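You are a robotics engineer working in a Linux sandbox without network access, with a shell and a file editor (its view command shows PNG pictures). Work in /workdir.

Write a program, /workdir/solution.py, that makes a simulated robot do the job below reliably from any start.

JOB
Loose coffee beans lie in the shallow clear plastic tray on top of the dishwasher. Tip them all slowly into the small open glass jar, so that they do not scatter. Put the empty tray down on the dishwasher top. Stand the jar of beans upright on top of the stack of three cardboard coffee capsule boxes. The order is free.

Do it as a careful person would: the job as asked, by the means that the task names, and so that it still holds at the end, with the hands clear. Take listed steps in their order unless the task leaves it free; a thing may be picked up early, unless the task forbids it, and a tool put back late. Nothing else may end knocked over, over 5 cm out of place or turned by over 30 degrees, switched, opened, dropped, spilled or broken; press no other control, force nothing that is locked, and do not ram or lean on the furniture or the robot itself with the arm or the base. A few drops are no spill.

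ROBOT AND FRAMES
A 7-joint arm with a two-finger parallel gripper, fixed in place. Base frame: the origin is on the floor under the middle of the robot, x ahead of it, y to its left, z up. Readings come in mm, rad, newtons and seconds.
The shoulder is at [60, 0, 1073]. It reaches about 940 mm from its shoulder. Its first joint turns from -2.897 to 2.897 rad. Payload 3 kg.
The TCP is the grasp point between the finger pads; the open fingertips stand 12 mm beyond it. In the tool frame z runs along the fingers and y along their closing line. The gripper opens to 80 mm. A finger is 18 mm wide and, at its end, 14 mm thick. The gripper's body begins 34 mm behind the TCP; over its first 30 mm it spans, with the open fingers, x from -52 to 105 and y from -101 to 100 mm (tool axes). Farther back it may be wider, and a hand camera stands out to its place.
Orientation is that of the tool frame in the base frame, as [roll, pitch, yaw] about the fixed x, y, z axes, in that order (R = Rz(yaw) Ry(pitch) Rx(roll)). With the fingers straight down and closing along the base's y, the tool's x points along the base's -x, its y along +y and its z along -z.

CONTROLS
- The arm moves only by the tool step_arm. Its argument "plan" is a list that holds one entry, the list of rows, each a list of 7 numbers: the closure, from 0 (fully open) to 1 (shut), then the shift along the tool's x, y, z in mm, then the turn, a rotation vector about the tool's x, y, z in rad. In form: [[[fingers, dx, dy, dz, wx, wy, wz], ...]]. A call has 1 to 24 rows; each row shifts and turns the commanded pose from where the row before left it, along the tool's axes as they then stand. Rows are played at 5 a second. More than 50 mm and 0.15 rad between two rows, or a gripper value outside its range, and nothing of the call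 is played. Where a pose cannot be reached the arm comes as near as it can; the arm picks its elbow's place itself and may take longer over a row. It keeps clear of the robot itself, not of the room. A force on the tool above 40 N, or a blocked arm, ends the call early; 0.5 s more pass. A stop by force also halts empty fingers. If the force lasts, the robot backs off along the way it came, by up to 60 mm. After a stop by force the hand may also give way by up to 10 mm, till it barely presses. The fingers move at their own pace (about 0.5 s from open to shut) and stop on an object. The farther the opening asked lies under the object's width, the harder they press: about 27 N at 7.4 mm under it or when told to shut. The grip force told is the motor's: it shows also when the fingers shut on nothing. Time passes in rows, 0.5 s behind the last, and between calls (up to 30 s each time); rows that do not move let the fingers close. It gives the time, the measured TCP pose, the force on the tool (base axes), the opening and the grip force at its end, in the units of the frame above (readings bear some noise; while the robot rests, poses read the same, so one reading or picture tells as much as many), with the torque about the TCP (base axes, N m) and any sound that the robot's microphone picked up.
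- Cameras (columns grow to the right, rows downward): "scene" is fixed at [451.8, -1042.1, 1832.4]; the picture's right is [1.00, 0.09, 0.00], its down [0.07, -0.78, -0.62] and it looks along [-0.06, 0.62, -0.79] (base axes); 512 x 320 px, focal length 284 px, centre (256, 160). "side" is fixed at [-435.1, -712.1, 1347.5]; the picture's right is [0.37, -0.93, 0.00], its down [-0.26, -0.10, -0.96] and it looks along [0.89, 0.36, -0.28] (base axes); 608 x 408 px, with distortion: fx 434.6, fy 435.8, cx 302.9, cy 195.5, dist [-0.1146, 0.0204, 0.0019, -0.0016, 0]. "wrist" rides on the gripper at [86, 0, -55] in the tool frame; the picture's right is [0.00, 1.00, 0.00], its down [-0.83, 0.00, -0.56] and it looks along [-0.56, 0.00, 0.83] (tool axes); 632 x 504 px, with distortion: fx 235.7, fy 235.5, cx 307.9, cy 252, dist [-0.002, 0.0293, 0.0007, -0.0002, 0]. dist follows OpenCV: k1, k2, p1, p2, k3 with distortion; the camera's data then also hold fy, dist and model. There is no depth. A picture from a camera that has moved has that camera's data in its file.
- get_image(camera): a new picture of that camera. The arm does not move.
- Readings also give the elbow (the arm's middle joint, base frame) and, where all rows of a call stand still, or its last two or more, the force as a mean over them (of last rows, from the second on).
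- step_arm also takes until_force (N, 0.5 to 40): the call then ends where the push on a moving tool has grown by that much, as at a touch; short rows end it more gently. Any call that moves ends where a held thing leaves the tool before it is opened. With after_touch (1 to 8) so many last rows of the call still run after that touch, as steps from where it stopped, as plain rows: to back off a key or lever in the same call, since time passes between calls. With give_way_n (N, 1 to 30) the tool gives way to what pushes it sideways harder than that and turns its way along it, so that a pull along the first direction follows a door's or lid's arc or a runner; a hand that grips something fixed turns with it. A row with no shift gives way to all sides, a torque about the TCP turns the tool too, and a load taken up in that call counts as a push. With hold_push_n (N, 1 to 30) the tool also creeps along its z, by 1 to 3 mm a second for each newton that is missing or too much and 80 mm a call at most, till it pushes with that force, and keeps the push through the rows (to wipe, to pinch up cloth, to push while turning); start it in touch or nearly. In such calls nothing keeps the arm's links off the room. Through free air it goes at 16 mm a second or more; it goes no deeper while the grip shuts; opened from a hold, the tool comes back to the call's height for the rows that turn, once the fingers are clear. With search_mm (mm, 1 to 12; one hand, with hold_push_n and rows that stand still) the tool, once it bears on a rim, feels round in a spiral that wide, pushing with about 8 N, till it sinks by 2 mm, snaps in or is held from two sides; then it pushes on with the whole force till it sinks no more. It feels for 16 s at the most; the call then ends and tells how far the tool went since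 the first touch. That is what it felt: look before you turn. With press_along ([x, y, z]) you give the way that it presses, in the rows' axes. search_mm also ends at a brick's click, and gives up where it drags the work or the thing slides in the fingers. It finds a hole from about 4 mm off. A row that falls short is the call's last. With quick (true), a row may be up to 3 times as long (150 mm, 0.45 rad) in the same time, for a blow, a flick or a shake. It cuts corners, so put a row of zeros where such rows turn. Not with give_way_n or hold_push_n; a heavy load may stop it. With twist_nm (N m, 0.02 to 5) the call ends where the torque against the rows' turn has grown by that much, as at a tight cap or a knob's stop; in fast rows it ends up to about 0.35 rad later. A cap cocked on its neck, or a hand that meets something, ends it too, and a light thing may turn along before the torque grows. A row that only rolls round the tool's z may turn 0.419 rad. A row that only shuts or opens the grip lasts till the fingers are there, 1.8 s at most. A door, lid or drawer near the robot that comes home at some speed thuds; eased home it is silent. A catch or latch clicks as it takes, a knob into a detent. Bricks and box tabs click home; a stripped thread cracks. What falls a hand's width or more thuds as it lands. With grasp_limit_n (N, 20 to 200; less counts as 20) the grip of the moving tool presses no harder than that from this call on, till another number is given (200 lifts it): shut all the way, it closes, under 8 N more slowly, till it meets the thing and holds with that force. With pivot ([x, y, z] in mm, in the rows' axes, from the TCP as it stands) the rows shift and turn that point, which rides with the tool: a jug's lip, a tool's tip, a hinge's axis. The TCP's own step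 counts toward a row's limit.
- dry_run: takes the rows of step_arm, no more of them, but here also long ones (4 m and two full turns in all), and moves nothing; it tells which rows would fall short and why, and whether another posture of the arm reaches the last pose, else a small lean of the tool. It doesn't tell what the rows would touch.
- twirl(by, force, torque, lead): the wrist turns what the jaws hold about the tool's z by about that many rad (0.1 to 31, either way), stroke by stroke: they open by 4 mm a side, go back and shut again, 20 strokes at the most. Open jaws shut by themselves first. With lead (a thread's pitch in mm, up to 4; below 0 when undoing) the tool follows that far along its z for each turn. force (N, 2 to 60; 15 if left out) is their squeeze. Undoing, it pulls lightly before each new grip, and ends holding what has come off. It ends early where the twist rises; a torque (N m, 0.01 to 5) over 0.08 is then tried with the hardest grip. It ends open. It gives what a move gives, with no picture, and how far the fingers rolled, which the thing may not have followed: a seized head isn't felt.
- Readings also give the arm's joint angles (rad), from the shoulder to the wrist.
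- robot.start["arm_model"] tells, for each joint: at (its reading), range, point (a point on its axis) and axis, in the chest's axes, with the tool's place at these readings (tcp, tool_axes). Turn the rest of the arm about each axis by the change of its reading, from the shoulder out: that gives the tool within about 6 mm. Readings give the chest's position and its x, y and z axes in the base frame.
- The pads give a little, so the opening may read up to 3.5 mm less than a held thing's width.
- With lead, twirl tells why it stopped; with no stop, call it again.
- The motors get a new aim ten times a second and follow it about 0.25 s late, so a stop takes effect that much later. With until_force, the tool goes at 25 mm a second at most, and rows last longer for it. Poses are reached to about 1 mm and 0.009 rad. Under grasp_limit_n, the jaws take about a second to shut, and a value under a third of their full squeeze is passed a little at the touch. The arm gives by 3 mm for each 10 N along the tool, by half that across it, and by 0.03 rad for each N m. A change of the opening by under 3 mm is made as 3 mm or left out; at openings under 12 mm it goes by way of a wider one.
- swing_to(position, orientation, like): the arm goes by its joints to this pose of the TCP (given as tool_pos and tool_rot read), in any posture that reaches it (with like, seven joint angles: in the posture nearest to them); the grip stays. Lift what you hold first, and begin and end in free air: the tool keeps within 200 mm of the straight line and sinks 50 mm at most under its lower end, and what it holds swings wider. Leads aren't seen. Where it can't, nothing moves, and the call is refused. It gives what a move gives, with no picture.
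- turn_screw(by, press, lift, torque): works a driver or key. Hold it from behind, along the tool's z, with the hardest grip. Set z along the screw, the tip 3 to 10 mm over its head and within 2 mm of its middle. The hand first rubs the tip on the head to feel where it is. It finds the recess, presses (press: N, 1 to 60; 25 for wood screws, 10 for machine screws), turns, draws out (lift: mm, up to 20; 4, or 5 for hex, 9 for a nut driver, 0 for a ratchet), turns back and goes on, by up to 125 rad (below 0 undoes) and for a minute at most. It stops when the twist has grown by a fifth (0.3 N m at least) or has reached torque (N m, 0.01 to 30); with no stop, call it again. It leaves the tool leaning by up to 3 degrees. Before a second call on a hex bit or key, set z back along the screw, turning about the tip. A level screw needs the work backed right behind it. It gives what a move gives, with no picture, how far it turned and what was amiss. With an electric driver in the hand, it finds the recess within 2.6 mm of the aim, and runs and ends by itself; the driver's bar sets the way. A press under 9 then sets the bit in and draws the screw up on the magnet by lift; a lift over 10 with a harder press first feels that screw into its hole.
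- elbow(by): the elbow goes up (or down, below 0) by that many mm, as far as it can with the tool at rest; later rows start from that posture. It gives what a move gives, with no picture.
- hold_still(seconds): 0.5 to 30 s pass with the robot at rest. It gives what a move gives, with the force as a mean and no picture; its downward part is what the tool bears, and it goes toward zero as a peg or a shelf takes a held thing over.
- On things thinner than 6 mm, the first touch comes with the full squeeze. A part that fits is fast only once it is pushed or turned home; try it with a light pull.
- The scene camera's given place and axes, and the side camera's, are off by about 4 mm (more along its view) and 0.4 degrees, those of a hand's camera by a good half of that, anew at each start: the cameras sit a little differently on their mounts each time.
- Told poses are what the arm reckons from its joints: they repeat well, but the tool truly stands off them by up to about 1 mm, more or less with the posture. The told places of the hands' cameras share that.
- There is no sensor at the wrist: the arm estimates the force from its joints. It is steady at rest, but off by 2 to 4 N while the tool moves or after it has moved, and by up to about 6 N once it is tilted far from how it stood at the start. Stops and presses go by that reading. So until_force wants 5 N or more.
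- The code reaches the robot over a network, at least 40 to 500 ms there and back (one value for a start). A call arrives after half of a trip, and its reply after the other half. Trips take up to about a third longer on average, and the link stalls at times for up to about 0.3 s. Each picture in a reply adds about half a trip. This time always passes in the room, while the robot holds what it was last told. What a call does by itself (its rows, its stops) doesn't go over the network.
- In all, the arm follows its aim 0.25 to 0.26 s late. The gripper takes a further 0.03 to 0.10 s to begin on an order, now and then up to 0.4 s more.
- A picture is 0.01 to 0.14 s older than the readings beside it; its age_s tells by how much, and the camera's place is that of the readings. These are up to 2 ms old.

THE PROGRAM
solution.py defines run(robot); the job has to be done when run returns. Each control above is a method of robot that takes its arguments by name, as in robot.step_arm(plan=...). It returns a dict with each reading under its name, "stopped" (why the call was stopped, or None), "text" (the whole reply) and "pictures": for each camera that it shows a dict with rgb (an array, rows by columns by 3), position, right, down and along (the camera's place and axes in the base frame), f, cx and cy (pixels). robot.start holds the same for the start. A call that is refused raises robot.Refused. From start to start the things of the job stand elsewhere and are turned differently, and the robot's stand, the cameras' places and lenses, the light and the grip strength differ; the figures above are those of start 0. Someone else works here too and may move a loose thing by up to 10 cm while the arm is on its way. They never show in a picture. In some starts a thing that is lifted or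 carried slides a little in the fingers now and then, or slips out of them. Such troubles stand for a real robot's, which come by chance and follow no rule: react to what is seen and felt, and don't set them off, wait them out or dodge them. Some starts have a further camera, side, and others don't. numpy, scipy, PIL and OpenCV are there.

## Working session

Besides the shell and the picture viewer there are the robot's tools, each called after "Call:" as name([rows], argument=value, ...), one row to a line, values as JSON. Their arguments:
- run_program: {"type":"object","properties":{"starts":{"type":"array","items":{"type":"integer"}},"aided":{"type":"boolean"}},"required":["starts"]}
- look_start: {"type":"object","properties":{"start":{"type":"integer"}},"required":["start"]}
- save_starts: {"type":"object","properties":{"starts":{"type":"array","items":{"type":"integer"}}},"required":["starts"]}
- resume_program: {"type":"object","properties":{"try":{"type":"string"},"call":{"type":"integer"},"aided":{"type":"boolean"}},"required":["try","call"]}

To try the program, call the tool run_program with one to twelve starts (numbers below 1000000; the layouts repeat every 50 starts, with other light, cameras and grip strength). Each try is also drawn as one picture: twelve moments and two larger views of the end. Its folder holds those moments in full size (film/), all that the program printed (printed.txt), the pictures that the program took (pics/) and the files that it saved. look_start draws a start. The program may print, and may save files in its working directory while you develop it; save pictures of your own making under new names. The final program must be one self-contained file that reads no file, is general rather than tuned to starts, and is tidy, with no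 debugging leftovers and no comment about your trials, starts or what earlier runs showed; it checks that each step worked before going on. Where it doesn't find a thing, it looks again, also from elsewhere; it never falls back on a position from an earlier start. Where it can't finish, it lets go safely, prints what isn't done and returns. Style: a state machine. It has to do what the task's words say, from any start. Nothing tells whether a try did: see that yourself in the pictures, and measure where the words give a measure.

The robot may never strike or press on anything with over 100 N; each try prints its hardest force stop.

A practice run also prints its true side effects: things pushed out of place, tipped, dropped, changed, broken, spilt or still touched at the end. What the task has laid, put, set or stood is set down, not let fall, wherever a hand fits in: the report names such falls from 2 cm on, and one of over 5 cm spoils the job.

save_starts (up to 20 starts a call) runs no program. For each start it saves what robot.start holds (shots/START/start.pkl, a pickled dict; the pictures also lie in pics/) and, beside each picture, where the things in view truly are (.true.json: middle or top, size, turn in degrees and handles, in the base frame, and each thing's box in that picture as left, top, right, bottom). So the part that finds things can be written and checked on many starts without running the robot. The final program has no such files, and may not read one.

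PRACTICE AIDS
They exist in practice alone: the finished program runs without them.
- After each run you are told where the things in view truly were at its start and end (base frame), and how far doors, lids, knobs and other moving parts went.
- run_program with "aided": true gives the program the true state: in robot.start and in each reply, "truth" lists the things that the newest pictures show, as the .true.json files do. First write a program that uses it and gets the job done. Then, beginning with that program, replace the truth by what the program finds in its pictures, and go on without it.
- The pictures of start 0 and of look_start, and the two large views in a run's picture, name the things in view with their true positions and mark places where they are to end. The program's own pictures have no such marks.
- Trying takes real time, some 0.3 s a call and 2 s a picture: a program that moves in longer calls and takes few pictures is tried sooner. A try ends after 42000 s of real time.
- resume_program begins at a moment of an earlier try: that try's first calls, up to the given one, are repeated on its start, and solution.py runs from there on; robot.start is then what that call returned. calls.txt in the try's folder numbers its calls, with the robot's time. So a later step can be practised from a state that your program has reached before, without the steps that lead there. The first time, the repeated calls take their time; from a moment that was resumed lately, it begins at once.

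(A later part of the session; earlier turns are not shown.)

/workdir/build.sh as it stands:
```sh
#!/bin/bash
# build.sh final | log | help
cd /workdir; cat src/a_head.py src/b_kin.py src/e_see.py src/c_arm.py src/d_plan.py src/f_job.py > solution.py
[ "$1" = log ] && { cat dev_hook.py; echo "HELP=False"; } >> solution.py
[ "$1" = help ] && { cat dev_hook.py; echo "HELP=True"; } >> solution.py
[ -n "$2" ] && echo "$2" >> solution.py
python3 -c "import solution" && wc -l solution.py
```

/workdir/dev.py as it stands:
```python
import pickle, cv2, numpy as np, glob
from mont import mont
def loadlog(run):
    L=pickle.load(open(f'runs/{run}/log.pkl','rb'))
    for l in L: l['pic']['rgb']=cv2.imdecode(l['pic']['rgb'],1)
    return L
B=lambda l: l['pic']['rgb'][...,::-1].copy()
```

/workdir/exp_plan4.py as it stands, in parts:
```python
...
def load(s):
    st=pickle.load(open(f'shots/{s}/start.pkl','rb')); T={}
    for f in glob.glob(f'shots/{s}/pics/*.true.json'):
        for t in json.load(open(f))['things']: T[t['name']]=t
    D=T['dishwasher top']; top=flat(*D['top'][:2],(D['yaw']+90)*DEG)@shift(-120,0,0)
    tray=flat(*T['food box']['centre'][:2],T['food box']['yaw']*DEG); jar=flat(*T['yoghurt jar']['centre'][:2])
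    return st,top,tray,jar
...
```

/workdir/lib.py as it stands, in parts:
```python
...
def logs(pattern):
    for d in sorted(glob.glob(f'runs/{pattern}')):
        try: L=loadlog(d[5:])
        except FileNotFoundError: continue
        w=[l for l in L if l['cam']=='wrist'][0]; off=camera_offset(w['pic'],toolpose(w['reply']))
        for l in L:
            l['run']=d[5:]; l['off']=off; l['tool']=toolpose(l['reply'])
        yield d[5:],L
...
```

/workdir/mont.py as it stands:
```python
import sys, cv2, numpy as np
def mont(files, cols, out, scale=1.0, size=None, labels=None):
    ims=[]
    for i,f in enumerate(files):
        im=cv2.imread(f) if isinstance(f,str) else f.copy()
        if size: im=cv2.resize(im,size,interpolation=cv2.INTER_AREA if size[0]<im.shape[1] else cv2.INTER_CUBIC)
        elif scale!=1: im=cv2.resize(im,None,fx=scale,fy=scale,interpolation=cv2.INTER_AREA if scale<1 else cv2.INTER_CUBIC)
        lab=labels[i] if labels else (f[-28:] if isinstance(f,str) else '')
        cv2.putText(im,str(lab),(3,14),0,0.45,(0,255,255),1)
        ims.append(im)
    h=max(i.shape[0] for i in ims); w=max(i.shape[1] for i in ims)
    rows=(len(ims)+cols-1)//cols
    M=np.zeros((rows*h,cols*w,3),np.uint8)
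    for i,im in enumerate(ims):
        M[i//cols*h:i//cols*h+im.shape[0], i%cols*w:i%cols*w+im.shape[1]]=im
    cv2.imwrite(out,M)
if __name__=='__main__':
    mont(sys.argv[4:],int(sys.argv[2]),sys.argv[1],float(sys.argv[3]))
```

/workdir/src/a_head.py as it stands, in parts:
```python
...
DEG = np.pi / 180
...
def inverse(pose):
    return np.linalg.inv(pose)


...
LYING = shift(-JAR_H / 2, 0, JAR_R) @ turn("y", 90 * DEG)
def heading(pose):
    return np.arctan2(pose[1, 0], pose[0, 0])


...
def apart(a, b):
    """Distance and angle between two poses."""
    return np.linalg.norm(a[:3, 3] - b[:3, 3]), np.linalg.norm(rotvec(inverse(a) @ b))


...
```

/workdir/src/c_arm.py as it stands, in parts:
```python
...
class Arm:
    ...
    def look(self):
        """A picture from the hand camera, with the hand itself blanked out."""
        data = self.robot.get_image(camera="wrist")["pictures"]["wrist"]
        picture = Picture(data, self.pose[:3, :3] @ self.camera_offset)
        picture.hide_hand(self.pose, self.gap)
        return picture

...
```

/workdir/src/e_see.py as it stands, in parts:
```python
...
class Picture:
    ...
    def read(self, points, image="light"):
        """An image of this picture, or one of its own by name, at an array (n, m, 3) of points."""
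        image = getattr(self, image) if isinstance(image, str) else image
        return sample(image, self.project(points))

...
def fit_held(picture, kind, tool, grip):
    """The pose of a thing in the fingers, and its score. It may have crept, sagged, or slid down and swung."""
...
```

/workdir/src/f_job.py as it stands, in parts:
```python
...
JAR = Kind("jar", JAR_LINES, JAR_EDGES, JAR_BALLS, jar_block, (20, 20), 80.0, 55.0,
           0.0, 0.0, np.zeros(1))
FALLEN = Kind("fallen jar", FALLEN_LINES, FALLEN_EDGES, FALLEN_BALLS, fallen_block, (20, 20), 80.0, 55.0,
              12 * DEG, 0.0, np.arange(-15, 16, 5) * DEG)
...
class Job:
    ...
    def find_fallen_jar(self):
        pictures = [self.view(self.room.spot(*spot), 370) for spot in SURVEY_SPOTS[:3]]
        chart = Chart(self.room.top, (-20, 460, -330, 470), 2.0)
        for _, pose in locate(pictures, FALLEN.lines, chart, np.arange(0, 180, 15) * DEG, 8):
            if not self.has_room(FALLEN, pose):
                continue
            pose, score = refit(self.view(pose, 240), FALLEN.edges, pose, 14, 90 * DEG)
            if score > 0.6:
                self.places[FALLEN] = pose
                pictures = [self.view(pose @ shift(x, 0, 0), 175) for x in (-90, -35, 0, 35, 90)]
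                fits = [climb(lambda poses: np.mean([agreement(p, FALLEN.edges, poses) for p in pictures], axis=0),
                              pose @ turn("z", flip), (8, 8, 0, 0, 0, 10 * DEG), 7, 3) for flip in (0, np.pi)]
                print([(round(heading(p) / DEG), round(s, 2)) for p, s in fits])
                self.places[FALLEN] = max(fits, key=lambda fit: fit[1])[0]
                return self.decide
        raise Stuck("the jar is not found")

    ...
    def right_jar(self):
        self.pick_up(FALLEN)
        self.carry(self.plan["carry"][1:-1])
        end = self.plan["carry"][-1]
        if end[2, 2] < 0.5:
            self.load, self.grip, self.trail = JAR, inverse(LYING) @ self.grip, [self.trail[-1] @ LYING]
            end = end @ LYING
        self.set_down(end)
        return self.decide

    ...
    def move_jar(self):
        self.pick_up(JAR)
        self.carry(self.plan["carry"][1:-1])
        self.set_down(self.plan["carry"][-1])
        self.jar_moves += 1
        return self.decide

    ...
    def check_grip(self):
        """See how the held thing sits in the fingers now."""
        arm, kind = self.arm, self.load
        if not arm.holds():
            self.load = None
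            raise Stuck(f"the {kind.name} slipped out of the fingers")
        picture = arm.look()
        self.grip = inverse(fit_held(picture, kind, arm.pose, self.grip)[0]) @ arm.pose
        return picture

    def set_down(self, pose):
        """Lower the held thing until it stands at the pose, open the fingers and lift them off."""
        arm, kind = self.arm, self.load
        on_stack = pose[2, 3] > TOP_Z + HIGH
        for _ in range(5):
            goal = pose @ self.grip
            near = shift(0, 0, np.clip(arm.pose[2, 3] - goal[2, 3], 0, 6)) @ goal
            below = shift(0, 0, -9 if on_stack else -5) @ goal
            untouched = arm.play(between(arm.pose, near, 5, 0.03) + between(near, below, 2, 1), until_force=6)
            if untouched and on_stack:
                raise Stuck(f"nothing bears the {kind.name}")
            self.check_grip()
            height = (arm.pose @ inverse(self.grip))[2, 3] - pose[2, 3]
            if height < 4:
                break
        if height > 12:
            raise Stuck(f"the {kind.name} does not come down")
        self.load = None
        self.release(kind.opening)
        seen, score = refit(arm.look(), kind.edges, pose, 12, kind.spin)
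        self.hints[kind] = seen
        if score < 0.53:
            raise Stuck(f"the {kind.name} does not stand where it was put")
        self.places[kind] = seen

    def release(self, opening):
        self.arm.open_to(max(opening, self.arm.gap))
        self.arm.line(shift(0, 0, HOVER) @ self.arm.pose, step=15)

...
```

```bash
cd /workdir && cat dev_hook.py topple.sh lib.py t_stray.py; ls
```

```text
# ======== development only
import pickle, sys, traceback
class Spy:
    def __init__(s,robot):
        s.r=robot; s.start=robot.start; s.Refused=robot.Refused; s.T={}; s.log=[]; s.n=0; s.job=None; s.reply=robot.start; s.note(robot.start); s.notes=[]
        for c,p in robot.start['pictures'].items(): s.keep(c,p,'start')
    def tag(s):
        f=sys._getframe(); names=[]
        while f:
            if isinstance(f.f_locals.get('self'),Job) and f.f_code.co_name not in('run','__init__'): names.append(f.f_code.co_name+(str(f.f_locals.get('tilt','')) if f.f_code.co_name=='pour' else ''))
            f=f.f_back
        return '/'.join(names[::-1])
    def keep(s,c,p,tag):
        q=dict(p); q['rgb']=cv2.imencode('.png',p['rgb'])[1]; j=s.job
        s.log.append(dict(name=tag,cam=c,pic=q,truth=dict(s.T),reply={k:s.reply.get(k) for k in ('tool_pos','tool_rot','finger_gap','joint angles','time_s','grip_force','contact_force')},call=s.n,
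            load=j and j.load and j.load.name,grip=j and j.grip,plangrip=j and j.plan and j.plan['grip'],places=j and {k.name:v for k,v in j.places.items()},top=j and j.room and j.room.top))
    def note(s,r):
        for t in r.get('truth') or []:
            if 'size' in t: s.T[t['name']]=t
    def __getattr__(s,k):
        def f(**kw):
            r=getattr(s.r,k)(**kw); s.n+=1; s.note(r); tag=s.tag()
            if 'tool_pos' in r: s.reply=r
            s.notes.append((s.n,k,tag,{a:b for a,b in r.items() if a not in('pictures','text','truth')}))
            if r.get('stopped') and 'as was asked' not in r['stopped']: print(' stop',s.n,tag,r['stopped'][:60])
            for c,p in r.get('pictures',{}).items(): s.keep(c,p,tag)
            return r
        return f
def true_pose(kind):
    t=SPY.T['food box' if kind in(TRAY,TRAY_EDGES) else 'yoghurt jar']; h=t['size'][2]/2
    return t,h
def run(robot):
    global SPY,fit_held,refit
    SPY=spy=Spy(robot)
    if spy.T:
        real_held,real=fit_held,refit
        def fit_held(picture,kind,tool,grip):
            P,sc=real_held(picture,kind,tool,grip); t,h=true_pose(kind); d=np.linalg.norm(np.array(t['centre'])-apply(P,[0,0,30 if kind is FALLEN else h]))
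            if d>5 or sc<0.27: print(' ?held',spy.n,spy.tag(),'%.2f %.1f'%(sc,d),np.round(DBG,2))
            return P,sc
        def refit(picture,lines,pose,reach,spin=0.0,least=0.3):
            seen,score=real(picture,lines,pose,reach,spin,least); t,h=true_pose(lines)
            if lines is FALLEN_EDGES: print(' fallen',spy.n,spy.tag(),'%.2f'%score,np.round(seen[:2,3]-t['centre'][:2]),t['tilt']); return seen,score
            P=flat(*t['centre'][:2],heading(pose),t['centre'][2]-h)
            there=apart(P,pose)[0]<reach*1.3 and t['tilt']<5
            if there and (score<(0.45 if 'pour8' in spy.tag() else 0.6) or apart(P,seen)[0]>4) or not there and score>0.45: print(' ?',spy.n,spy.tag(),there,'%.2f %.1f'%(score,apart(P,seen)[0]))
            return seen,score
    try:
        spy.job=Job(spy); spy.job.run()
    except Exception: print(traceback.format_exc()[-600:])
    finally:
        pickle.dump(spy.log,open('log.pkl','wb')); pickle.dump(spy.notes,open('notes.pkl','wb'))
# topple.sh U V SPIN_DEG [RUN CALL BASE_RUN]
python3 mkresume.py ${4:-018_start62} ${5:-89} "s.pours=1; s.has_beans={TRAY:False,JAR:True}; s.stack_seen=True; s.topple($1,$2,$3*DEG)" ${6:-${4:-014_start62}}
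cat >> solution.py <<'X'
    def topple(s,u,v,spin):
        a=s.arm
        while True:
            try:
                s.survey(); s.plan=jar_plans(s.room,s.places[JAR],s.room.spot(u,v),s.obstacles(but=JAR))[0]
                s.pick_up(JAR); s.carry(s.plan['carry'][1:-1]); break
            except Stuck as e: print(' prelude',e); s.let_go()
        P=a.pose; a.line(shift(P[:3,3])@turn('z',spin)@shift(-P[:3,3])@P)
        a.line(shift(0,0,5)@a.pose@turn('y',62*DEG)); print(' mouth yaw %.0f'%(np.arctan2(-a.pose[1,2],-a.pose[0,2])/DEG),'tool x z %.2f'%a.pose[2,0])
        a.open_to(80); a.line(shift(0,0,120)@a.pose); s.load=None; s.places={}; print(' toppled at call',SPY.n)
SETBACKS=3
X
import pickle,glob,json,time
for f in ('a_head','b_kin','e_see','c_arm','d_plan','f_job'):
    exec(compile(open(f'/workdir/src/{f}.py').read(),f,'exec'))
from dev import loadlog,B
from mont import mont
def toolpose(r):
    p=shift(r['tool_pos']); p[:3,:3]=Rotation.from_euler('xyz',r['tool_rot']).as_matrix(); return p
def shot(s):
    st=pickle.load(open(f'shots/{s}/start.pkl','rb')); T={}
    for f in glob.glob(f'shots/{s}/pics/*.true.json'):
        j=json.load(open(f)); 
        for t in (j if isinstance(j,list) else j['things']):
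            if 'size' in t: T[t['name']]=t
    return st,T
def truetop(T):
    D=T['dishwasher top']; return flat(*D['top'][:2],(D['yaw']+90)*DEG)@shift(-120,0,0)
SHOTS=sorted(int(d.split('/')[1]) for d in glob.glob('shots/*/start.pkl'))
def draw(im,pic,P,col=(0,0,255),k=1):
    for u,v in pic.project(P).reshape(-1,2):
        if abs(u)<2000 and abs(v)<2000: cv2.circle(im,(int(round((u+.5)*k-.5)),int(round((v+.5)*k-.5))),1,col,-1)
def logs(pattern):
    for d in sorted(glob.glob(f'runs/{pattern}')):
        try: L=loadlog(d[5:])
        except FileNotFoundError: continue
        w=[l for l in L if l['cam']=='wrist'][0]; off=camera_offset(w['pic'],toolpose(w['reply']))
        for l in L:
            l['run']=d[5:]; l['off']=off; l['tool']=toolpose(l['reply'])
        yield d[5:],L
def picof(l,hide=True):
    if l['cam']!='wrist': return Picture(l['pic'])
    p=Picture(l['pic'],l['tool'][:3,:3]@l['off'])
    if hide: p.hide_hand(l['tool'],l['reply']['finger_gap'])
    return p
def truejar(T): c=T['yoghurt jar']['centre']; return flat(c[0],c[1],0,c[2]-35)
def truetray(T): c=T['food box']['centre']; return flat(c[0],c[1],T['food box']['yaw']*DEG,c[2]-30)
def plot(curves,xs,lo,hi,w=600,h=400,title=''):
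    im=np.full((h,w,3),30,np.uint8); X=lambda x:int((x-xs[0])/(xs[-1]-xs[0])*(w-1)); Y=lambda y:int((hi-y)/(hi-lo)*(h-1))
    for x in np.arange(np.ceil(xs[0]),xs[-1]+.1,2): cv2.line(im,(X(x),0),(X(x),h),(60,60,60)); cv2.putText(im,'%g'%x,(X(x),h-4),0,.35,(200,200,200))
    cv2.line(im,(0,Y(0)),(w,Y(0)),(120,120,120)); rng=np.random.default_rng(1)
    for c in curves: cv2.polylines(im,[np.array([(X(x),Y(y)) for x,y in zip(xs,np.nan_to_num(c))],np.int32)],False,tuple(int(v) for v in rng.integers(90,255,3)),1,cv2.LINE_AA)
    cv2.putText(im,title+' range %g..%g'%(lo,hi),(5,30),0,.5,(255,255,255)); return im
np.set_printoptions(suppress=True,precision=2,linewidth=160)
from lib import *
import sys,warnings; warnings.simplefilter('ignore')
st,_=shot(12); kin=Kinematics(st); ims=[]
def test(run,L):
    V=[l for l in L if l['cam']=='wrist' and l['name'].endswith('view') and l['top'] is not None and l['truth'] and l['reply']['tool_pos'][2]<1200 and l['reply']['tool_pos'][2]>990]
    groups={}
    for l in V:
        T=l['truth']; groups.setdefault((tuple(T['food box']['centre']),tuple(T['yoghurt jar']['centre'])),[]).append(l)
    for key,G in groups.items():
        if len(G)<2: continue
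        G=G[:4]; T=G[0]['truth']; room=Room(kin,G[0]['top']); j=T['yoghurt jar']['centre']
        things=[tray_block(truetray(T)),(flat(j[0],j[1])@shift(0,0,35),np.array([33,33,40]))]
        P=[picof(l) for l in G]; t=time.time(); B_=stray_beans(P,room,things)
        if B_: print(run,G[0]['call'],len(G),np.round(apply(inverse(room.top),B_)[:,:2]).astype(int).tolist(),'%.1fs'%(time.time()-t))
        for b in B_:
            for p,l in zip(P,G):
                u,v=p.project(b[None])[0]
                if np.isfinite(p.read(b[None,None])[0,0]): ims.append(cv2.resize(cv2.getRectSubPix(np.ascontiguousarray(l['pic']['rgb'][...,::-1]),(50,50),(float(u),float(v))),(130,130))); break
n=0
for pat in sys.argv[1:]:
    if pat.startswith('R'):
        L=loadlog(pat[1:])
        for l in L: l['tool']=toolpose(l['reply']); l['off']=np.array([1.6,-.7,0])
        test(pat,L)
    else:
        for run,L in logs(pat): test(run,L); n+=1
print(n,'runs')
ims=ims[:48]; ims+=[np.zeros((130,130,3),np.uint8)]*(-len(ims)%12)
if ims: cv2.imwrite('v/b.png',np.vstack([np.hstack(ims[k:k+12]) for k in range(0,len(ims),12)]))
build.sh
calls.py
dev.py
dev_aided.py
dev_hook.py
dev_spy.py
exp1.py
exp2.py
exp_pad.py
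exp_plan.py
exp_plan2.py
exp_plan3.py
exp_plan4.py
joints.py
lib.py
lib0.py
mkresume.py
mont.py
pics
runs
shots
slip.sh
solution.py
src
start0
summ.py
t_beans.py
t_close.py
t_close2.py
t_det.py
t_end.py
t_fall.py
t_grain.py
t_held.py
t_lying.py
t_plan.py
t_prof.py
t_room.py
t_scan.py
t_slides.py
t_stack.py
t_stray.py
t_v.py
t_var.py
topple.sh
v
vis0.py
```

```bash
cd /workdir && python3 - <<'E'
import re
p='src/f_job.py'; s=open(p).read()
s=s.replace('''for x in (-90, -35, 0, 35, 90)]''','''for x in (-35, 0, 35)]''')
s=s.replace('''                print([(round(heading(p) / DEG), round(s, 2)) for p, s in fits])\n''','')
s=s.replace('''        end = self.plan["carry"][-1]
        if end[2, 2] < 0.5:
            self.load, self.grip, self.trail = JAR, inverse(LYING) @ self.grip, [self.trail[-1] @ LYING]
            end = end @ LYING
        self.set_down(end)
''','''        self.set_down(self.plan["carry"][-1])
''')
s=s.replace('''        picture = arm.look()
        self.grip = inverse(fit_held(picture, kind, arm.pose, self.grip)[0]) @ arm.pose
''','''        picture = arm.look()
        if kind is not FALLEN:
            self.grip = inverse(fit_held(picture, kind, arm.pose, self.grip)[0]) @ arm.pose
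''')
s=s.replace('''        self.release(kind.opening)
        seen, score''','''        self.release(kind.opening)
        if kind is FALLEN and pose[2, 2] < 0.5:
            kind, pose = JAR, pose @ LYING
        seen, score''')
open(p,'w').write(s)
E
./build.sh log "SETBACKS=8"; ls runs | tail -12; cat mkresume.py; python3 - <<'E'
from lib import *
L=loadlog('019_start62') if False else None
import glob
print(sorted(glob.glob('runs/019*')), sorted(glob.glob('runs/018*')))
E
```

```text
1496 solution.py
014_start71
015_start0
016_start0
017_start13
017_start62
017_start63
017_start67
018_start62
019_start62
020_start62
021_start62
022_start62
"""mkresume.py RUN CALL 'python to run with job': solution.py that restores the job's state from a logged try."""
import sys,subprocess
from lib import *
run,call,code=sys.argv[1],int(sys.argv[2]),sys.argv[3]
(_,L),=logs(sys.argv[4] if len(sys.argv)>4 else run); off=L[0]['off']
L=loadlog(run)
for x in L: x['off']=off
l=[x for x in L if x['call']<=call][-1]
st,_=shot(int(run.split('start')[1])%50)
A=lambda m:'None' if m is None else 'np.array(%r)'%np.round(m,6).tolist()
subprocess.run(['./build.sh','log','SETBACKS=8'])
open('solution.py','a').write(f'''
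_Job=Job
class Job(_Job):
    def __init__(s,robot):
        global camera_offset
        camera_offset=lambda *a:{A(l['off'])}
        robot.start={{**{ {k:st[k] for k in ('arm_model','chest position','chest axes')} !r},**robot.r.start}}
        robot.start['pictures']={{c:None for c in {sorted({x['cam'] for x in L})!r}}}
        _Job.__init__(s,robot); s.arm.closure={1.0 if l['load'] else 0.0}
        s.room=Room(s.kin,{A(l['top'])}); s.load={(l['load'] or 'None').upper() if l['load'] else None}; s.grip={A(l['grip'])}
        s.places={{{', '.join(k.upper()+':'+A(v) for k,v in l['places'].items())}}}; s.hints=dict(s.places); s.plan=dict(grip={A(l['plangrip'])})
        job=s
        {code}
''')
['runs/019_start62'] ['runs/018_start62']
```

Call:
run_program(starts=[72,73,74,75,76,77], aided=true)

```text
start 72: the program ran to its end; ended at 267 s after 134 calls; force stops 0; side effects: none; picture: runs/023_start72/film.png
truly, at the start (base frame, mm): food box middle [334.0, -641.0, 880.0], turned -175.0 degrees; yoghurt jar middle [478.0, -352.0, 885.0], turned -46.0 degrees; dishwasher top top [385.0, -540.0, 850.0], turned -90.0 degrees; sealed box of medium roast capsules middle [788.0, -317.0, 1072.0], turned -90.0 degrees; capsule lid middle [600.0, -542.0, 1099.0], turned to -0.0 degrees (shut 0.0, open 85.0)
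truly, at the end (base frame, mm): food box middle [371.0, -640.0, 880.0], turned -119.0 degrees; yoghurt jar middle [769.0, -316.0, 1152.0], turned -45.0 degrees; dishwasher top top [385.0, -540.0, 850.0], turned -90.0 degrees; sealed box of medium roast capsules middle [788.0, -317.0, 1072.0], turned -90.0 degrees; capsule lid middle [600.0, -542.0, 1099.0], turned to -0.0 degrees (shut 0.0, open 85.0); coffee machine power button middle [715.0, -525.0, 1098.0], slid to -0.0 (shut 0.0, open 3.0); coffee machine plug middle [895.0, -299.0, 1121.0], turned -90.0 degrees; dishwasher plug middle [895.0, -374.0, 1121.0], turned -90.0 degrees; sealed box of mild roast capsules middle [788.0, -319.0, 983.0], turned -89.0 degrees; kettle plug middle [895.0, -448.0, 1121.0], turned -90.0 degrees; water tank lid middle [784.0, -565.0, 1093.0], turned -90.0 degrees; coffee machine middle [669.0, -551.0, 973.0], turned -97.0 degrees; sealed box of dark roast capsules middle [788.0, -317.0, 894.0], turned -89.0 degrees
truly, parts that move: capsule lid turns from 0 (shut) to 85 (open) degrees: -0 at the start, -0 to -0 on the way, -0 at the end; coffee machine espresso button slides from 0 (shut) to 3 (open) mm: -0 at the start, -0 to -0 on the way, -0 at the end; coffee machine lungo button slides from 0 (shut) to 3 (open) mm: -0 at the start, -0 to -0 on the way, -0 at the end; kettle lid turns from 0 (shut) to 82 (open) degrees: -0 at the start, -0 to -0 on the way, -0 at the end; kettle switch turns from 0 (shut) to 14 (open) degrees: 0 at the start, 0 to 0 on the way, 0 at the end; dishwasher start button slides from 0 (shut) to 3 (open) mm: -0 at the start, -0 to -0 on the way, -0 at the end; dishwasher programme dial turns from 0 (shut) to 120 (open) degrees: 0 at the start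, 0 to 0 on the way, 0 at the end; dishwasher power button slides from 0 (shut) to 3 (open) mm: -0 at the start, -0 to -0 on the way, -0 at the end
move_jar: the jar is no longer where it was

start 73: the program ran to its end; ended at 197 s after 116 calls; force stops 0; side effects: none; picture: runs/023_start73/film.png
truly, at the start (base frame, mm): food box middle [253.0, -619.0, 880.0], turned -107.0 degrees; yoghurt jar middle [220.0, -341.0, 885.0], turned -87.0 degrees; dishwasher top top [285.0, -540.0, 850.0], turned -90.0 degrees; sealed box of medium roast capsules middle [688.0, -317.0, 1072.0], turned -90.0 degrees
truly, at the end (base frame, mm): food box middle [270.0, -642.0, 880.0], turned -120.0 degrees; yoghurt jar middle [670.0, -317.0, 1152.0], turned -87.0 degrees; dishwasher top top [285.0, -540.0, 850.0], turned -90.0 degrees; sealed box of medium roast capsules middle [688.0, -318.0, 1072.0], turned -90.0 degrees; coffee machine plug middle [795.0, -299.0, 1121.0], turned -90.0 degrees; dishwasher plug middle [795.0, -374.0, 1121.0], turned -90.0 degrees; kettle plug middle [795.0, -448.0, 1121.0], turned -90.0 degrees; coffee machine power button middle [615.0, -526.0, 1098.0], slid to -0.0 (shut 0.0, open 3.0); sealed box of mild roast capsules middle [688.0, -319.0, 983.0], turned -89.0 degrees; capsule lid middle [500.0, -542.0, 1099.0], turned to -0.0 degrees (shut 0.0, open 85.0); coffee machine espresso button middle [611.0, -556.0, 1098.0], slid to -0.0 (shut 0.0, open 3.0); coffee machine lungo button middle [607.0, -587.0, 1098.0], slid to -0.0 (shut 0.0, open 3.0); water tank lid middle [684.0, -566.0, 1093.0], turned -90.0 degrees; sealed box of dark roast capsules middle [688.0, -317.0, 894.0], turned -89.0 degrees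; dishwasher cord middle [789.0, -382.0, 944.0]; coffee machine cord middle [744.0, -366.0, 913.0]
truly, parts that move: capsule lid turns from 0 (shut) to 85 (open) degrees: -0 at the start, -0 to -0 on the way, -0 at the end; coffee machine power button slides from 0 (shut) to 3 (open) mm: -0 at the start, -0 to -0 on the way, -0 at the end; coffee machine espresso button slides from 0 (shut) to 3 (open) mm: -0 at the start, -0 to -0 on the way, -0 at the end; coffee machine lungo button slides from 0 (shut) to 3 (open) mm: -0 at the start, -0 to -0 on the way, -0 at the end; kettle lid turns from 0 (shut) to 82 (open) degrees: -0 at the start, -0 to -0 on the way, -0 at the end; kettle switch turns from 0 (shut) to 14 (open) degrees: 0 at the start, 0 to 0 on the way, 0 at the end; dishwasher start button slides from 0 (shut) to 3 (open) mm: -0 at the start, -0 to -0 on the way, -0 at the end; dishwasher programme dial turns from 0 (shut) to 120 (open) degrees: 0 at the start, 0 to 0 on the way, 0 at the end

start 74: the program ran to its end; ended at 182 s after 101 calls; force stops 0; side effects: none; picture: runs/023_start74/film.png
truly, at the start (base frame, mm): food box middle [339.0, -775.0, 880.0], turned -105.0 degrees; yoghurt jar middle [353.0, -310.0, 885.0], turned -44.0 degrees; dishwasher top top [385.0, -540.0, 850.0], turned -90.0 degrees; sealed box of medium roast capsules middle [788.0, -317.0, 1072.0], turned -90.0 degrees
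truly, at the end (base frame, mm): food box middle [396.0, -571.0, 880.0], turned -120.0 degrees; yoghurt jar middle [769.0, -318.0, 1152.0], turned -45.0 degrees; dishwasher top top [385.0, -540.0, 850.0], turned -90.0 degrees; sealed box of medium roast capsules middle [789.0, -318.0, 1072.0], turned -90.0 degrees; capsule lid middle [600.0, -542.0, 1099.0], turned to -0.0 degrees (shut 0.0, open 85.0); coffee machine plug middle [895.0, -299.0, 1121.0], turned -90.0 degrees; coffee machine power button middle [715.0, -526.0, 1098.0], slid to -0.0 (shut 0.0, open 3.0); dishwasher plug middle [895.0, -374.0, 1121.0], turned -90.0 degrees; sealed box of mild roast capsules middle [788.0, -319.0, 983.0], turned -89.0 degrees; kettle plug middle [895.0, -448.0, 1121.0], turned -90.0 degrees; coffee machine lungo button middle [707.0, -587.0, 1098.0], slid to -0.0 (shut 0.0, open 3.0); water tank lid middle [784.0, -566.0, 1093.0], turned -90.0 degrees; coffee machine middle [669.0, -551.0, 973.0], turned -97.0 degrees; sealed box of dark roast capsules middle [788.0, -317.0, 894.0], turned -89.0 degrees
truly, parts that move: capsule lid turns from 0 (shut) to 85 (open) degrees: -0 at the start, -0 to -0 on the way, -0 at the end; coffee machine lungo button slides from 0 (shut) to 3 (open) mm: -0 at the start, -0 to -0 on the way, -0 at the end; kettle lid turns from 0 (shut) to 82 (open) degrees: -0 at the start, -0 to -0 on the way, -0 at the end; kettle switch turns from 0 (shut) to 14 (open) degrees: 0 at the start, 0 to 0 on the way, 0 at the end; coffee machine espresso button slides from 0 (shut) to 3 (open) mm: -0 at the start, -0 to -0 on the way, -0 at the end; coffee machine power button slides from 0 (shut) to 3 (open) mm: -0 at the start, -0 to -0 on the way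, -0 at the end; dishwasher programme dial turns from 0 (shut) to 120 (open) degrees: 0 at the start, 0 to 0 on the way, 0 at the end; dishwasher door turns from 0 (shut) to 88 (open) degrees: 0 at the start, 0 to 0 on the way, 0 at the end
 ? 41 pour84 True 0.45 1.3

start 75: the program ran to its end; ended at 232 s after 122 calls; force stops 0; side effects: none; picture: runs/023_start75/film.png
truly, at the start (base frame, mm): food box middle [277.0, -775.0, 880.0], turned -102.0 degrees; yoghurt jar middle [309.0, -495.0, 885.0], turned -12.0 degrees; dishwasher top top [285.0, -540.0, 850.0], turned -90.0 degrees; sealed box of medium roast capsules middle [688.0, -317.0, 1072.0], turned -90.0 degrees; capsule lid middle [500.0, -542.0, 1099.0], turned to -0.0 degrees (shut 0.0, open 85.0); coffee machine plug middle [795.0, -299.0, 1121.0], turned -90.0 degrees; coffee machine power button middle [615.0, -525.0, 1098.0], slid to -0.0 (shut 0.0, open 3.0); sealed box of mild roast capsules middle [688.0, -319.0, 983.0], turned -89.0 degrees
truly, at the end (base frame, mm): food box middle [271.0, -711.0, 880.0], turned -121.0 degrees; yoghurt jar middle [671.0, -319.0, 1152.0], turned -11.0 degrees; dishwasher top top [285.0, -540.0, 850.0], turned -90.0 degrees; sealed box of medium roast capsules middle [688.0, -317.0, 1072.0], turned -90.0 degrees; coffee machine plug middle [795.0, -299.0, 1121.0], turned -90.0 degrees; dishwasher plug middle [795.0, -374.0, 1121.0], turned -90.0 degrees; kettle plug middle [795.0, -448.0, 1121.0], turned -90.0 degrees; coffee machine power button middle [615.0, -525.0, 1098.0], slid to -0.0 (shut 0.0, open 3.0); sealed box of mild roast capsules middle [688.0, -319.0, 983.0], turned -89.0 degrees; capsule lid middle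 [500.0, -542.0, 1099.0], turned to -0.0 degrees (shut 0.0, open 85.0); coffee machine espresso button middle [611.0, -556.0, 1098.0], slid to -0.0 (shut 0.0, open 3.0); coffee machine lungo button middle [607.0, -587.0, 1098.0], slid to -0.0 (shut 0.0, open 3.0); water tank lid middle [684.0, -565.0, 1093.0], turned -90.0 degrees; sealed box of dark roast capsules middle [688.0, -317.0, 894.0], turned -89.0 degrees; dishwasher cord middle [789.0, -382.0, 944.0]; coffee machine cord middle [744.0, -365.0, 913.0]
truly, parts that move: capsule lid turns from 0 (shut) to 85 (open) degrees: -0 at the start, -0 to -0 on the way, -0 at the end; coffee machine power button slides from 0 (shut) to 3 (open) mm: -0 at the start, -0 to -0 on the way, -0 at the end; coffee machine espresso button slides from 0 (shut) to 3 (open) mm: -0 at the start, -0 to -0 on the way, -0 at the end; coffee machine lungo button slides from 0 (shut) to 3 (open) mm: -0 at the start, -0 to -0 on the way, -0 at the end; kettle lid turns from 0 (shut) to 82 (open) degrees: -0 at the start, -0 to -0 on the way, -0 at the end; kettle switch turns from 0 (shut) to 14 (open) degrees: 0 at the start, 0 to 0 on the way, 0 at the end; dishwasher programme dial turns from 0 (shut) to 120 (open) degrees: 0 at the start, 0 to 0 on the way, 0 at the end; dishwasher door turns from 0 (shut) to 88 (open) degrees: 0 at the start, 0 to 0 on the way, 0 at the end

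start 76: the program ran to its end; ended at 214 s after 118 calls; force stops 0; side effects: none; picture: runs/023_start76/film.png
truly, at the start (base frame, mm): food box middle [291.0, -746.0, 880.0], turned 29.0 degrees; yoghurt jar middle [445.0, -436.0, 885.0], turned -62.0 degrees; dishwasher top top [335.0, -590.0, 850.0], turned -90.0 degrees; sealed box of medium roast capsules middle [738.0, -367.0, 1072.0], turned -90.0 degrees
truly, at the end (base frame, mm): food box middle [320.0, -622.0, 880.0], turned 1.0 degrees; yoghurt jar middle [721.0, -366.0, 1152.0], turned -62.0 degrees; dishwasher top top [335.0, -590.0, 850.0], turned -90.0 degrees; sealed box of medium roast capsules middle [738.0, -367.0, 1072.0], turned -90.0 degrees; coffee machine plug middle [845.0, -349.0, 1121.0], turned -90.0 degrees; dishwasher plug middle [845.0, -424.0, 1121.0], turned -90.0 degrees; coffee machine power button middle [665.0, -575.0, 1098.0], slid to -0.0 (shut 0.0, open 3.0); kettle plug middle [845.0, -498.0, 1121.0], turned -90.0 degrees; sealed box of mild roast capsules middle [738.0, -369.0, 983.0], turned -89.0 degrees; capsule lid middle [550.0, -592.0, 1099.0], turned to -0.0 degrees (shut 0.0, open 85.0); coffee machine espresso button middle [661.0, -606.0, 1098.0], slid to -0.0 (shut 0.0, open 3.0); water tank lid middle [734.0, -615.0, 1093.0], turned -90.0 degrees; sealed box of dark roast capsules middle [738.0, -367.0, 894.0], turned -89.0 degrees; dishwasher cord middle [839.0, -432.0, 944.0]; coffee machine cord middle [794.0, -415.0, 913.0]; coffee machine middle [619.0, -601.0, 973.0], turned -97.0 degrees
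truly, parts that move: capsule lid turns from 0 (shut) to 85 (open) degrees: -0 at the start, -0 to -0 on the way, -0 at the end; coffee machine power button slides from 0 (shut) to 3 (open) mm: -0 at the start, -0 to -0 on the way, -0 at the end; coffee machine espresso button slides from 0 (shut) to 3 (open) mm: -0 at the start, -0 to -0 on the way, -0 at the end; coffee machine lungo button slides from 0 (shut) to 3 (open) mm: -0 at the start, -0 to -0 on the way, -0 at the end; kettle lid turns from 0 (shut) to 82 (open) degrees: -0 at the start, -0 to -0 on the way, -0 at the end; kettle switch turns from 0 (shut) to 14 (open) degrees: 0 at the start, 0 to 0 on the way, 0 at the end; dishwasher programme dial turns from 0 (shut) to 120 (open) degrees: 0 at the start, 0 to 0 on the way, 0 at the end; dishwasher door turns from 0 (shut) to 88 (open) degrees: 0 at the start, 0 to 0 on the way, 0 at the end

start 77: the program ran to its end; ended at 220 s after 128 calls; force stops 0; side effects: none; picture: runs/023_start77/film.png
truly, at the start (base frame, mm): food box middle [303.0, -636.0, 880.0], turned 114.0 degrees; yoghurt jar middle [433.0, -369.0, 885.0], turned 28.0 degrees; dishwasher top top [335.0, -590.0, 850.0], turned -90.0 degrees; sealed box of medium roast capsules middle [738.0, -367.0, 1072.0], turned -90.0 degrees
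truly, at the end (base frame, mm): food box middle [347.0, -621.0, 880.0], turned 121.0 degrees; yoghurt jar middle [722.0, -367.0, 1152.0], turned 27.0 degrees; dishwasher top top [335.0, -590.0, 850.0], turned -90.0 degrees; sealed box of medium roast capsules middle [739.0, -367.0, 1072.0], turned -90.0 degrees; coffee machine plug middle [845.0, -349.0, 1121.0], turned -90.0 degrees; dishwasher plug middle [845.0, -424.0, 1121.0], turned -90.0 degrees; coffee machine power button middle [665.0, -575.0, 1098.0], slid to -0.0 (shut 0.0, open 3.0); kettle plug middle [845.0, -498.0, 1121.0], turned -90.0 degrees; sealed box of mild roast capsules middle [738.0, -369.0, 983.0], turned -89.0 degrees; capsule lid middle [550.0, -592.0, 1099.0], turned to -0.0 degrees (shut 0.0, open 85.0); coffee machine espresso button middle [661.0, -606.0, 1098.0], slid to -0.0 (shut 0.0, open 3.0); coffee machine lungo button middle [657.0, -637.0, 1098.0], slid to -0.0 (shut 0.0, open 3.0); water tank lid middle [734.0, -615.0, 1093.0], turned -90.0 degrees; sealed box of dark roast capsules middle [738.0, -367.0, 894.0], turned -89.0 degrees; dishwasher cord middle [839.0, -432.0, 944.0]; coffee machine cord middle [794.0, -415.0, 913.0]
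truly, parts that move: capsule lid turns from 0 (shut) to 85 (open) degrees: -0 at the start, -0 to -0 on the way, -0 at the end; coffee machine power button slides from 0 (shut) to 3 (open) mm: -0 at the start, -0 to -0 on the way, -0 at the end; coffee machine lungo button slides from 0 (shut) to 3 (open) mm: -0 at the start, -0 to -0 on the way, -0 at the end; kettle lid turns from 0 (shut) to 82 (open) degrees: -0 at the start, -0 to -0 on the way, -0 at the end; kettle switch turns from 0 (shut) to 14 (open) degrees: 0 at the start, 0 to 0 on the way, 0 at the end; coffee machine espresso button slides from 0 (shut) to 3 (open) mm: -0 at the start, -0 to -0 on the way, -0 at the end; dishwasher start button slides from 0 (shut) to 3 (open) mm: -0 at the start, -0 to -0 on the way, -0 at the end; dishwasher programme dial turns from 0 (shut) to 120 (open) degrees: 0 at the start, 0 to 0 on the way, 0 at the end
```

```bash
cd /workdir && cat t_end.py; python3 - <<'E'
from lib import *
for run,L in logs('023*'):
    H=[l for l in L if l['load']=='tray']
    g=[l['reply']['finger_gap'] for l in H]; f=[l['reply']['grip_force'] for l in H]
    d=[apart(l['grip'],l['plangrip']) for l in H]
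    J=[l for l in L if l['load']=='jar']
    print(run,'tray gap %.1f..%.1f force %.0f..%.0f'%(min(g),max(g),min(f),max(f)),'slide %.1f swing %.1f'%(max(x[0] for x in d),max(x[1] for x in d)/DEG),'jar gap',sorted({round(l['reply']['finger_gap'],1) for l in J})[::3])
for run,L in logs('017*'):
    H=[l for l in L if l['load']=='tray']
    g=[l['reply']['finger_gap'] for l in H]; f=[l['reply']['grip_force'] for l in H]
    d=[apart(l['grip'],l['plangrip']) for l in H]
    print(run,'tray gap %.1f..%.1f force %.0f..%.0f'%(min(g),max(g),min(f),max(f)),'slide %.1f swing %.1f'%(max(x[0] for x in d),max(x[1] for x in d)/DEG))
E
python3 t_end.py '023*'
```

```text
from lib import *
import warnings; warnings.simplefilter('ignore')
def data(run,off):
    out=[]; last=None
    for l in loadlog(run):
        t=l['truth'].get('yoghurt jar') if l['truth'] else None
        if l['cam']!='wrist' or not t or t['tilt']<80 or l['load'] or 'fallen jar' not in (l['places'] or {}): continue
        l['tool']=toolpose(l['reply']); l['off']=off; p=picof(l); P=l['places']['fallen jar']
        yaw=heading(P)
        if np.cos(yaw-YAW[run]*DEG)<0: yaw+=np.pi
        out.append((l['call'],l['name'],p,flat(*t['centre'][:2],yaw)))
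    return out
YAW={'022_start62':-120}
D=data('022_start62',np.array([1.6,-.7,0]))
def profile(p,P):
    """half width of the dark silhouette along the axis"""
    xs=np.arange(-44,45,2.); ys=np.arange(20,38,.5); w=[]
    for s in(1,-1):
        pts=apply(P,np.stack(np.broadcast_arrays(xs[:,None],s*ys[None],30.),-1)); v=p.read(pts); d=np.nanmedian(v[:,-6:],1)[:,None]-v
        w.append(np.clip(d/np.nanmedian(d[14:30,:8]),0,1).sum(1)*.5+20)
    return np.mean(w,0)
if __name__=='__main__':
  for n,name,p,P in D:
    sc=lambda poses:agreement(p,FALLEN_EDGES,poses)
    a,b=[climb(sc,P@turn('z',f),(8,8,0,0,0,10*DEG),7,3) for f in(0,np.pi)]
    eye=apply(inverse(P),p.pose[:3,3])
    print(n,name[-12:],np.round(eye),'%.2f %+.2f'%(a[1],a[1]-b[1]),''.join('%2d'%(x-20) if np.isfinite(x) else ' .' for x in np.round(profile(p,a[0]))[::2]) if abs(eye[0])<40 else '')
023_start72 tray gap 7.6..7.6 force 22..22 slide 5.2 swing 3.5 jar gap [57.0]
023_start73 tray gap 7.6..7.6 force 19..20 slide 4.4 swing 2.8 jar gap [59.7]
023_start74 tray gap 7.4..7.4 force 24..25 slide 2.3 swing 1.5 jar gap [57.0]
023_start75 tray gap 7.2..7.6 force 7..8 slide 2.5 swing 2.0 jar gap [59.6]
023_start76 tray gap 7.5..7.5 force 18..19 slide 4.9 swing 2.3 jar gap [58.6]
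023_start77 tray gap 7.6..7.6 force 21..22 slide 3.1 swing 2.3 jar gap [56.9]
017_start13 tray gap 7.6..7.6 force 34..36 slide 3.7 swing 1.5
017_start62 tray gap 7.6..7.6 force 40..40 slide 4.0 swing 3.0
017_start63 tray gap 7.6..7.6 force 26..26 slide 3.9 swing 1.5
017_start67 tray gap 7.0..7.0 force 22..24 slide 4.6 swing 4.0
60 len_jar/view [ 90.   2. 176.] 0.74 -0.07 
62 len_jar/view [ 34.   2. 175.] 0.79 +0.07  4 7 8 8 8 9 9 9 9 9 9 9 8 8 7 7 7 7 6 5 2 0 0
64 len_jar/view [ -1.   0. 176.] 0.89 +0.11  3 4 8 6 9 9 9 9 8 8 8 8 8 8 8 8 8 8 7 5 3 2 1
68 len_jar/view [-33.   2. 176.] 0.95 +0.13  3 3 4 8 9 9 9 910 9 9 9 9 8 8 8 8 9 8 7 5 4 4
70 len_jar/view [-89.   1. 176.] 0.74 -0.04 
72 _jar/pick_up [ 62.   2. 183.] 0.77 +0.11 
74 _jar/pick_up [ 62.   2. 185.] 0.74 +0.10 
77 _jar/pick_up [ 61.   1. 120.] 0.66 +0.01 
95 _jar/pick_up [109.   1. 112.] 0.57 -0.14 
97 _jar/pick_up [110.  -4. 112.] 0.68 -0.02 
100 _jar/pick_up [110.   2.  48.] 0.59 -0.04 
145 len_jar/view [-87.  -1. 175.] 0.71 -0.03 
147 len_jar/view [-34.  -2. 177.] 0.93 +0.12  3 3 3 7101010101010 9 9 9 9 9 9 9 9 9 7 5 5 4
149 len_jar/view [  2.  -0. 175.] 0.84 +0.06  3 4 6 5 8 8 8 8 8 9 910 9 9 9 9 9 9 8 6 4 2 0
152 len_jar/view [ 34.  -1. 175.] 0.84 +0.14  5 7 7 8 8 9 9 9 9 9 9 9 8 9 8 9 9 8 7 6 1 0 0
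154 len_jar/view [ 89.   0. 176.] 0.78 -0.00 
158 _jar/pick_up [ 87.  -0. 153.] 0.87 +0.03 
160 _jar/pick_up [ 87.  -0. 153.] 0.84 +0.03 
163 _jar/pick_up [88. -1. 88.] 0.58 -0.05 
177 _jar/pick_up [110.   2. 112.] 0.70 -0.01 
179 _jar/pick_up [109.  -3. 113.] 0.58 -0.11 
182 _jar/pick_up [110.   1.  47.] 0.59 -0.12 
234 len_jar/view [ 90.   2. 175.] 0.79 -0.10 
236 len_jar/view [ 34.   3. 175.] 0.88 +0.16  5 7 8 8 9 9 9 9 9 9 9 8 8 8 8 8 9 8 7 6 1 0 0
238 len_jar/view [ -0.   3. 176.] 0.95 +0.16  2 4 6 5 9 9 8 8 8 8 9 9 9 9 9 8 8 9 8 6 5 2 1
241 len_jar/view [-34.  -0. 176.] 0.89 +0.09  2 3 3 4 9 9 9101010 9 9 9 9 9 8 9 9 9 8 5 6 6
243 len_jar/view [-89.   1. 175.] 0.77 +0.08 
245 _jar/pick_up [ 59.  -1. 185.] 0.77 +0.08 
247 _jar/pick_up [ 61.   2. 185.] 0.77 +0.09 
250 _jar/pick_up [ 61.   1. 120.] 0.61 -0.07 
264 _jar/pick_up [110.   0. 112.] 0.71 -0.00 
266 _jar/pick_up [111.  -2. 112.] 0.69 +0.06 
269 _jar/pick_up [111.   2.  47.] 0.56 -0.18 
```

```bash
cd /workdir && python3 - <<'E'
from lib import *
import pickle
for run,L in logs('023*'):
    J=[l for l in L if l['load']=='jar']
    print(run,'jar force',sorted({round(l['reply']['grip_force']) for l in J}))
N=pickle.load(open('runs/023_start75/notes.pkl','rb'))
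for n,k,tag,r in N:
    if 'finger_gap' in r and (r['finger_gap']<12) and k=='step_arm': print(n,tag[-20:],r['finger_gap'],r['grip_force'],end=' | ')
E
cat t_beans.py | head -30
```

```text
023_start72 jar force [18, 19]
023_start73 jar force [26, 27, 29, 30]
023_start74 jar force [17, 18]
023_start75 jar force [21, 22]
023_start76 jar force [16, 19, 30, 31, 32]
023_start77 jar force [17, 18, 21]
42 fetch_tray/pick_up 7.6 7.8 | 43 tray/pick_up/advance 7.6 7.8 | 45 h_tray/carry/advance 7.6 7.6 | 47 h_tray/carry/advance 7.6 8.2 | 49 h_tray/carry/advance 7.6 7.8 | 51 h_tray/carry/advance 7.6 7.7 | 53 pour25/advance 7.6 8.0 | 55 pour50/advance 7.6 8.3 | 57 pour70/advance 7.6 7.9 | 59 pour84/advance 7.6 7.9 | 61 pour96/advance 7.6 7.7 | 63 pour104/advance 7.6 8.1 | 65 pour110/advance 7.6 7.5 | 67 pour116/advance 7.6 7.9 | 69 pour124/advance 7.6 8.2 | 71 ut_tray_down/advance 7.6 7.6 | 74 y_down/carry/advance 7.6 7.5 | 76 y_down/carry/advance 7.6 7.5 | 78 y_down/carry/advance 7.6 7.9 | 80 t_tray_down/set_down 7.2 7.4 | from lib import *
import sys
for run,L in logs(sys.argv[1]):
    after=False; row=[]
    for i,l in enumerate(L):
        if l['name'].startswith('put_tray_down'): after=True
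        if not l['name'].endswith('confirm/view'): continue
        p=picof(l); eye=p.pose[:3,3]; T=truetray(l['truth']); J=truejar(l['truth'])
        if np.linalg.norm((T[:3,3]-eye)[:2])<15: row.append('bA'[after]+'T%d'%len(beans_on(p,T,68,33)))
        elif np.linalg.norm((J[:3,3]-eye)[:2])<15:
            b=beans_on(p,J,150,150); loc=apply(inverse(l['top']),b); r=np.linalg.norm(b[:,:2]-J[:2,3],axis=1)
            ok=(loc[:,0]>8)&(loc[:,0]<230)&(abs(loc[:,1])<292)&(r>48)
            row.append('bA'[after]+'J%d'%len(beans_on(p,J,20,20))+'/%d'%ok.sum())
    N=pickle.load(open(f'runs/{run}/notes.pkl','rb'))
    sd=[(n[3]['stopped'] is not None,round(n[3]['contact_force'][2])) for k,n in enumerate(N) if n[2].endswith('set_down') and n[1]=='step_arm' and N[k+1][2].endswith('release')]
    print(run,*row,sd)
```

View /workdir/runs/023_start75/film.png

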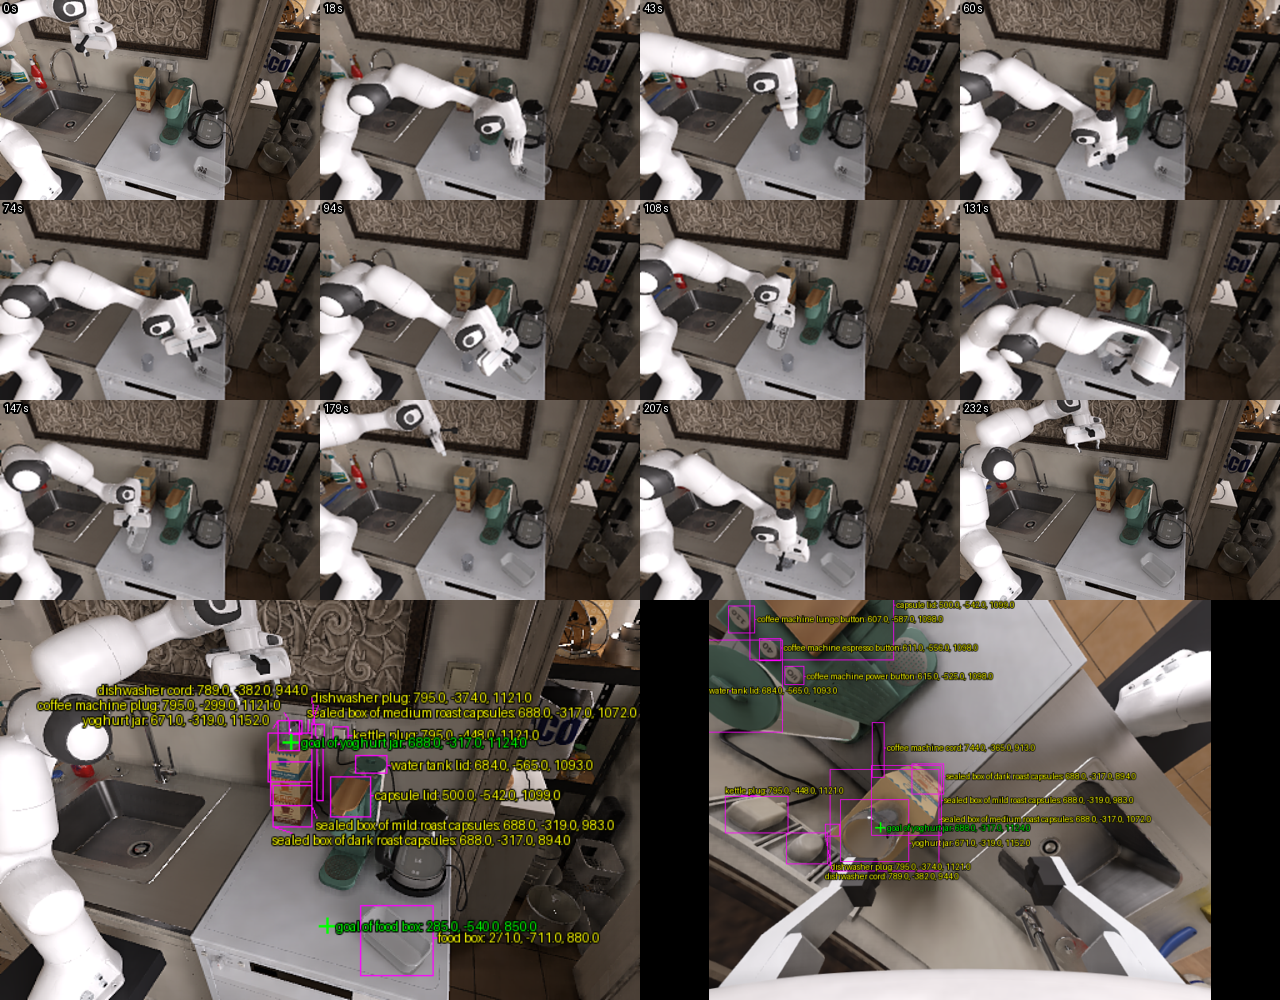

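```bash
cd /workdir && python3 - <<'E'
import pickle,glob
for d in sorted(glob.glob('runs/023*'))+sorted(glob.glob('runs/017*')):
    N=pickle.load(open(d+'/notes.pkl','rb'))
    print(d[5:],'open40:',sorted({r['finger_gap'] for n,k,tag,r in N if 'finger_gap' in r and 30<r['finger_gap']<50}),'open80:',sorted({r['finger_gap'] for n,k,tag,r in N if 'finger_gap' in r and 75<r['finger_gap']})[::3],
      'free force',max(r['grip_force'] for n,k,tag,r in N if 'finger_gap' in r and 30<r['finger_gap']<50))
E
```

```text
023_start72 open40: [39.9, 40.7] open80: [80.2] free force 0.2
023_start73 open40: [39.6, 40.6] open80: [79.5] free force 0.1
023_start74 open40: [40.0, 40.6] open80: [80.0] free force 0.1
023_start75 open40: [40.0, 40.4] open80: [79.6] free force 0.2
023_start76 open40: [39.8, 40.5] open80: [79.6] free force 0.2
023_start77 open40: [40.0, 40.3] open80: [79.9] free force 0.1
017_start13 open40: [39.7, 40.5] open80: [79.7] free force 0.1
017_start62 open40: [39.7, 40.5] open80: [79.8] free force 0.2
017_start63 open40: [39.7, 40.5] open80: [79.7] free force 0.2
017_start67 open40: [40.0] open80: [80.0] free force 0.1
```

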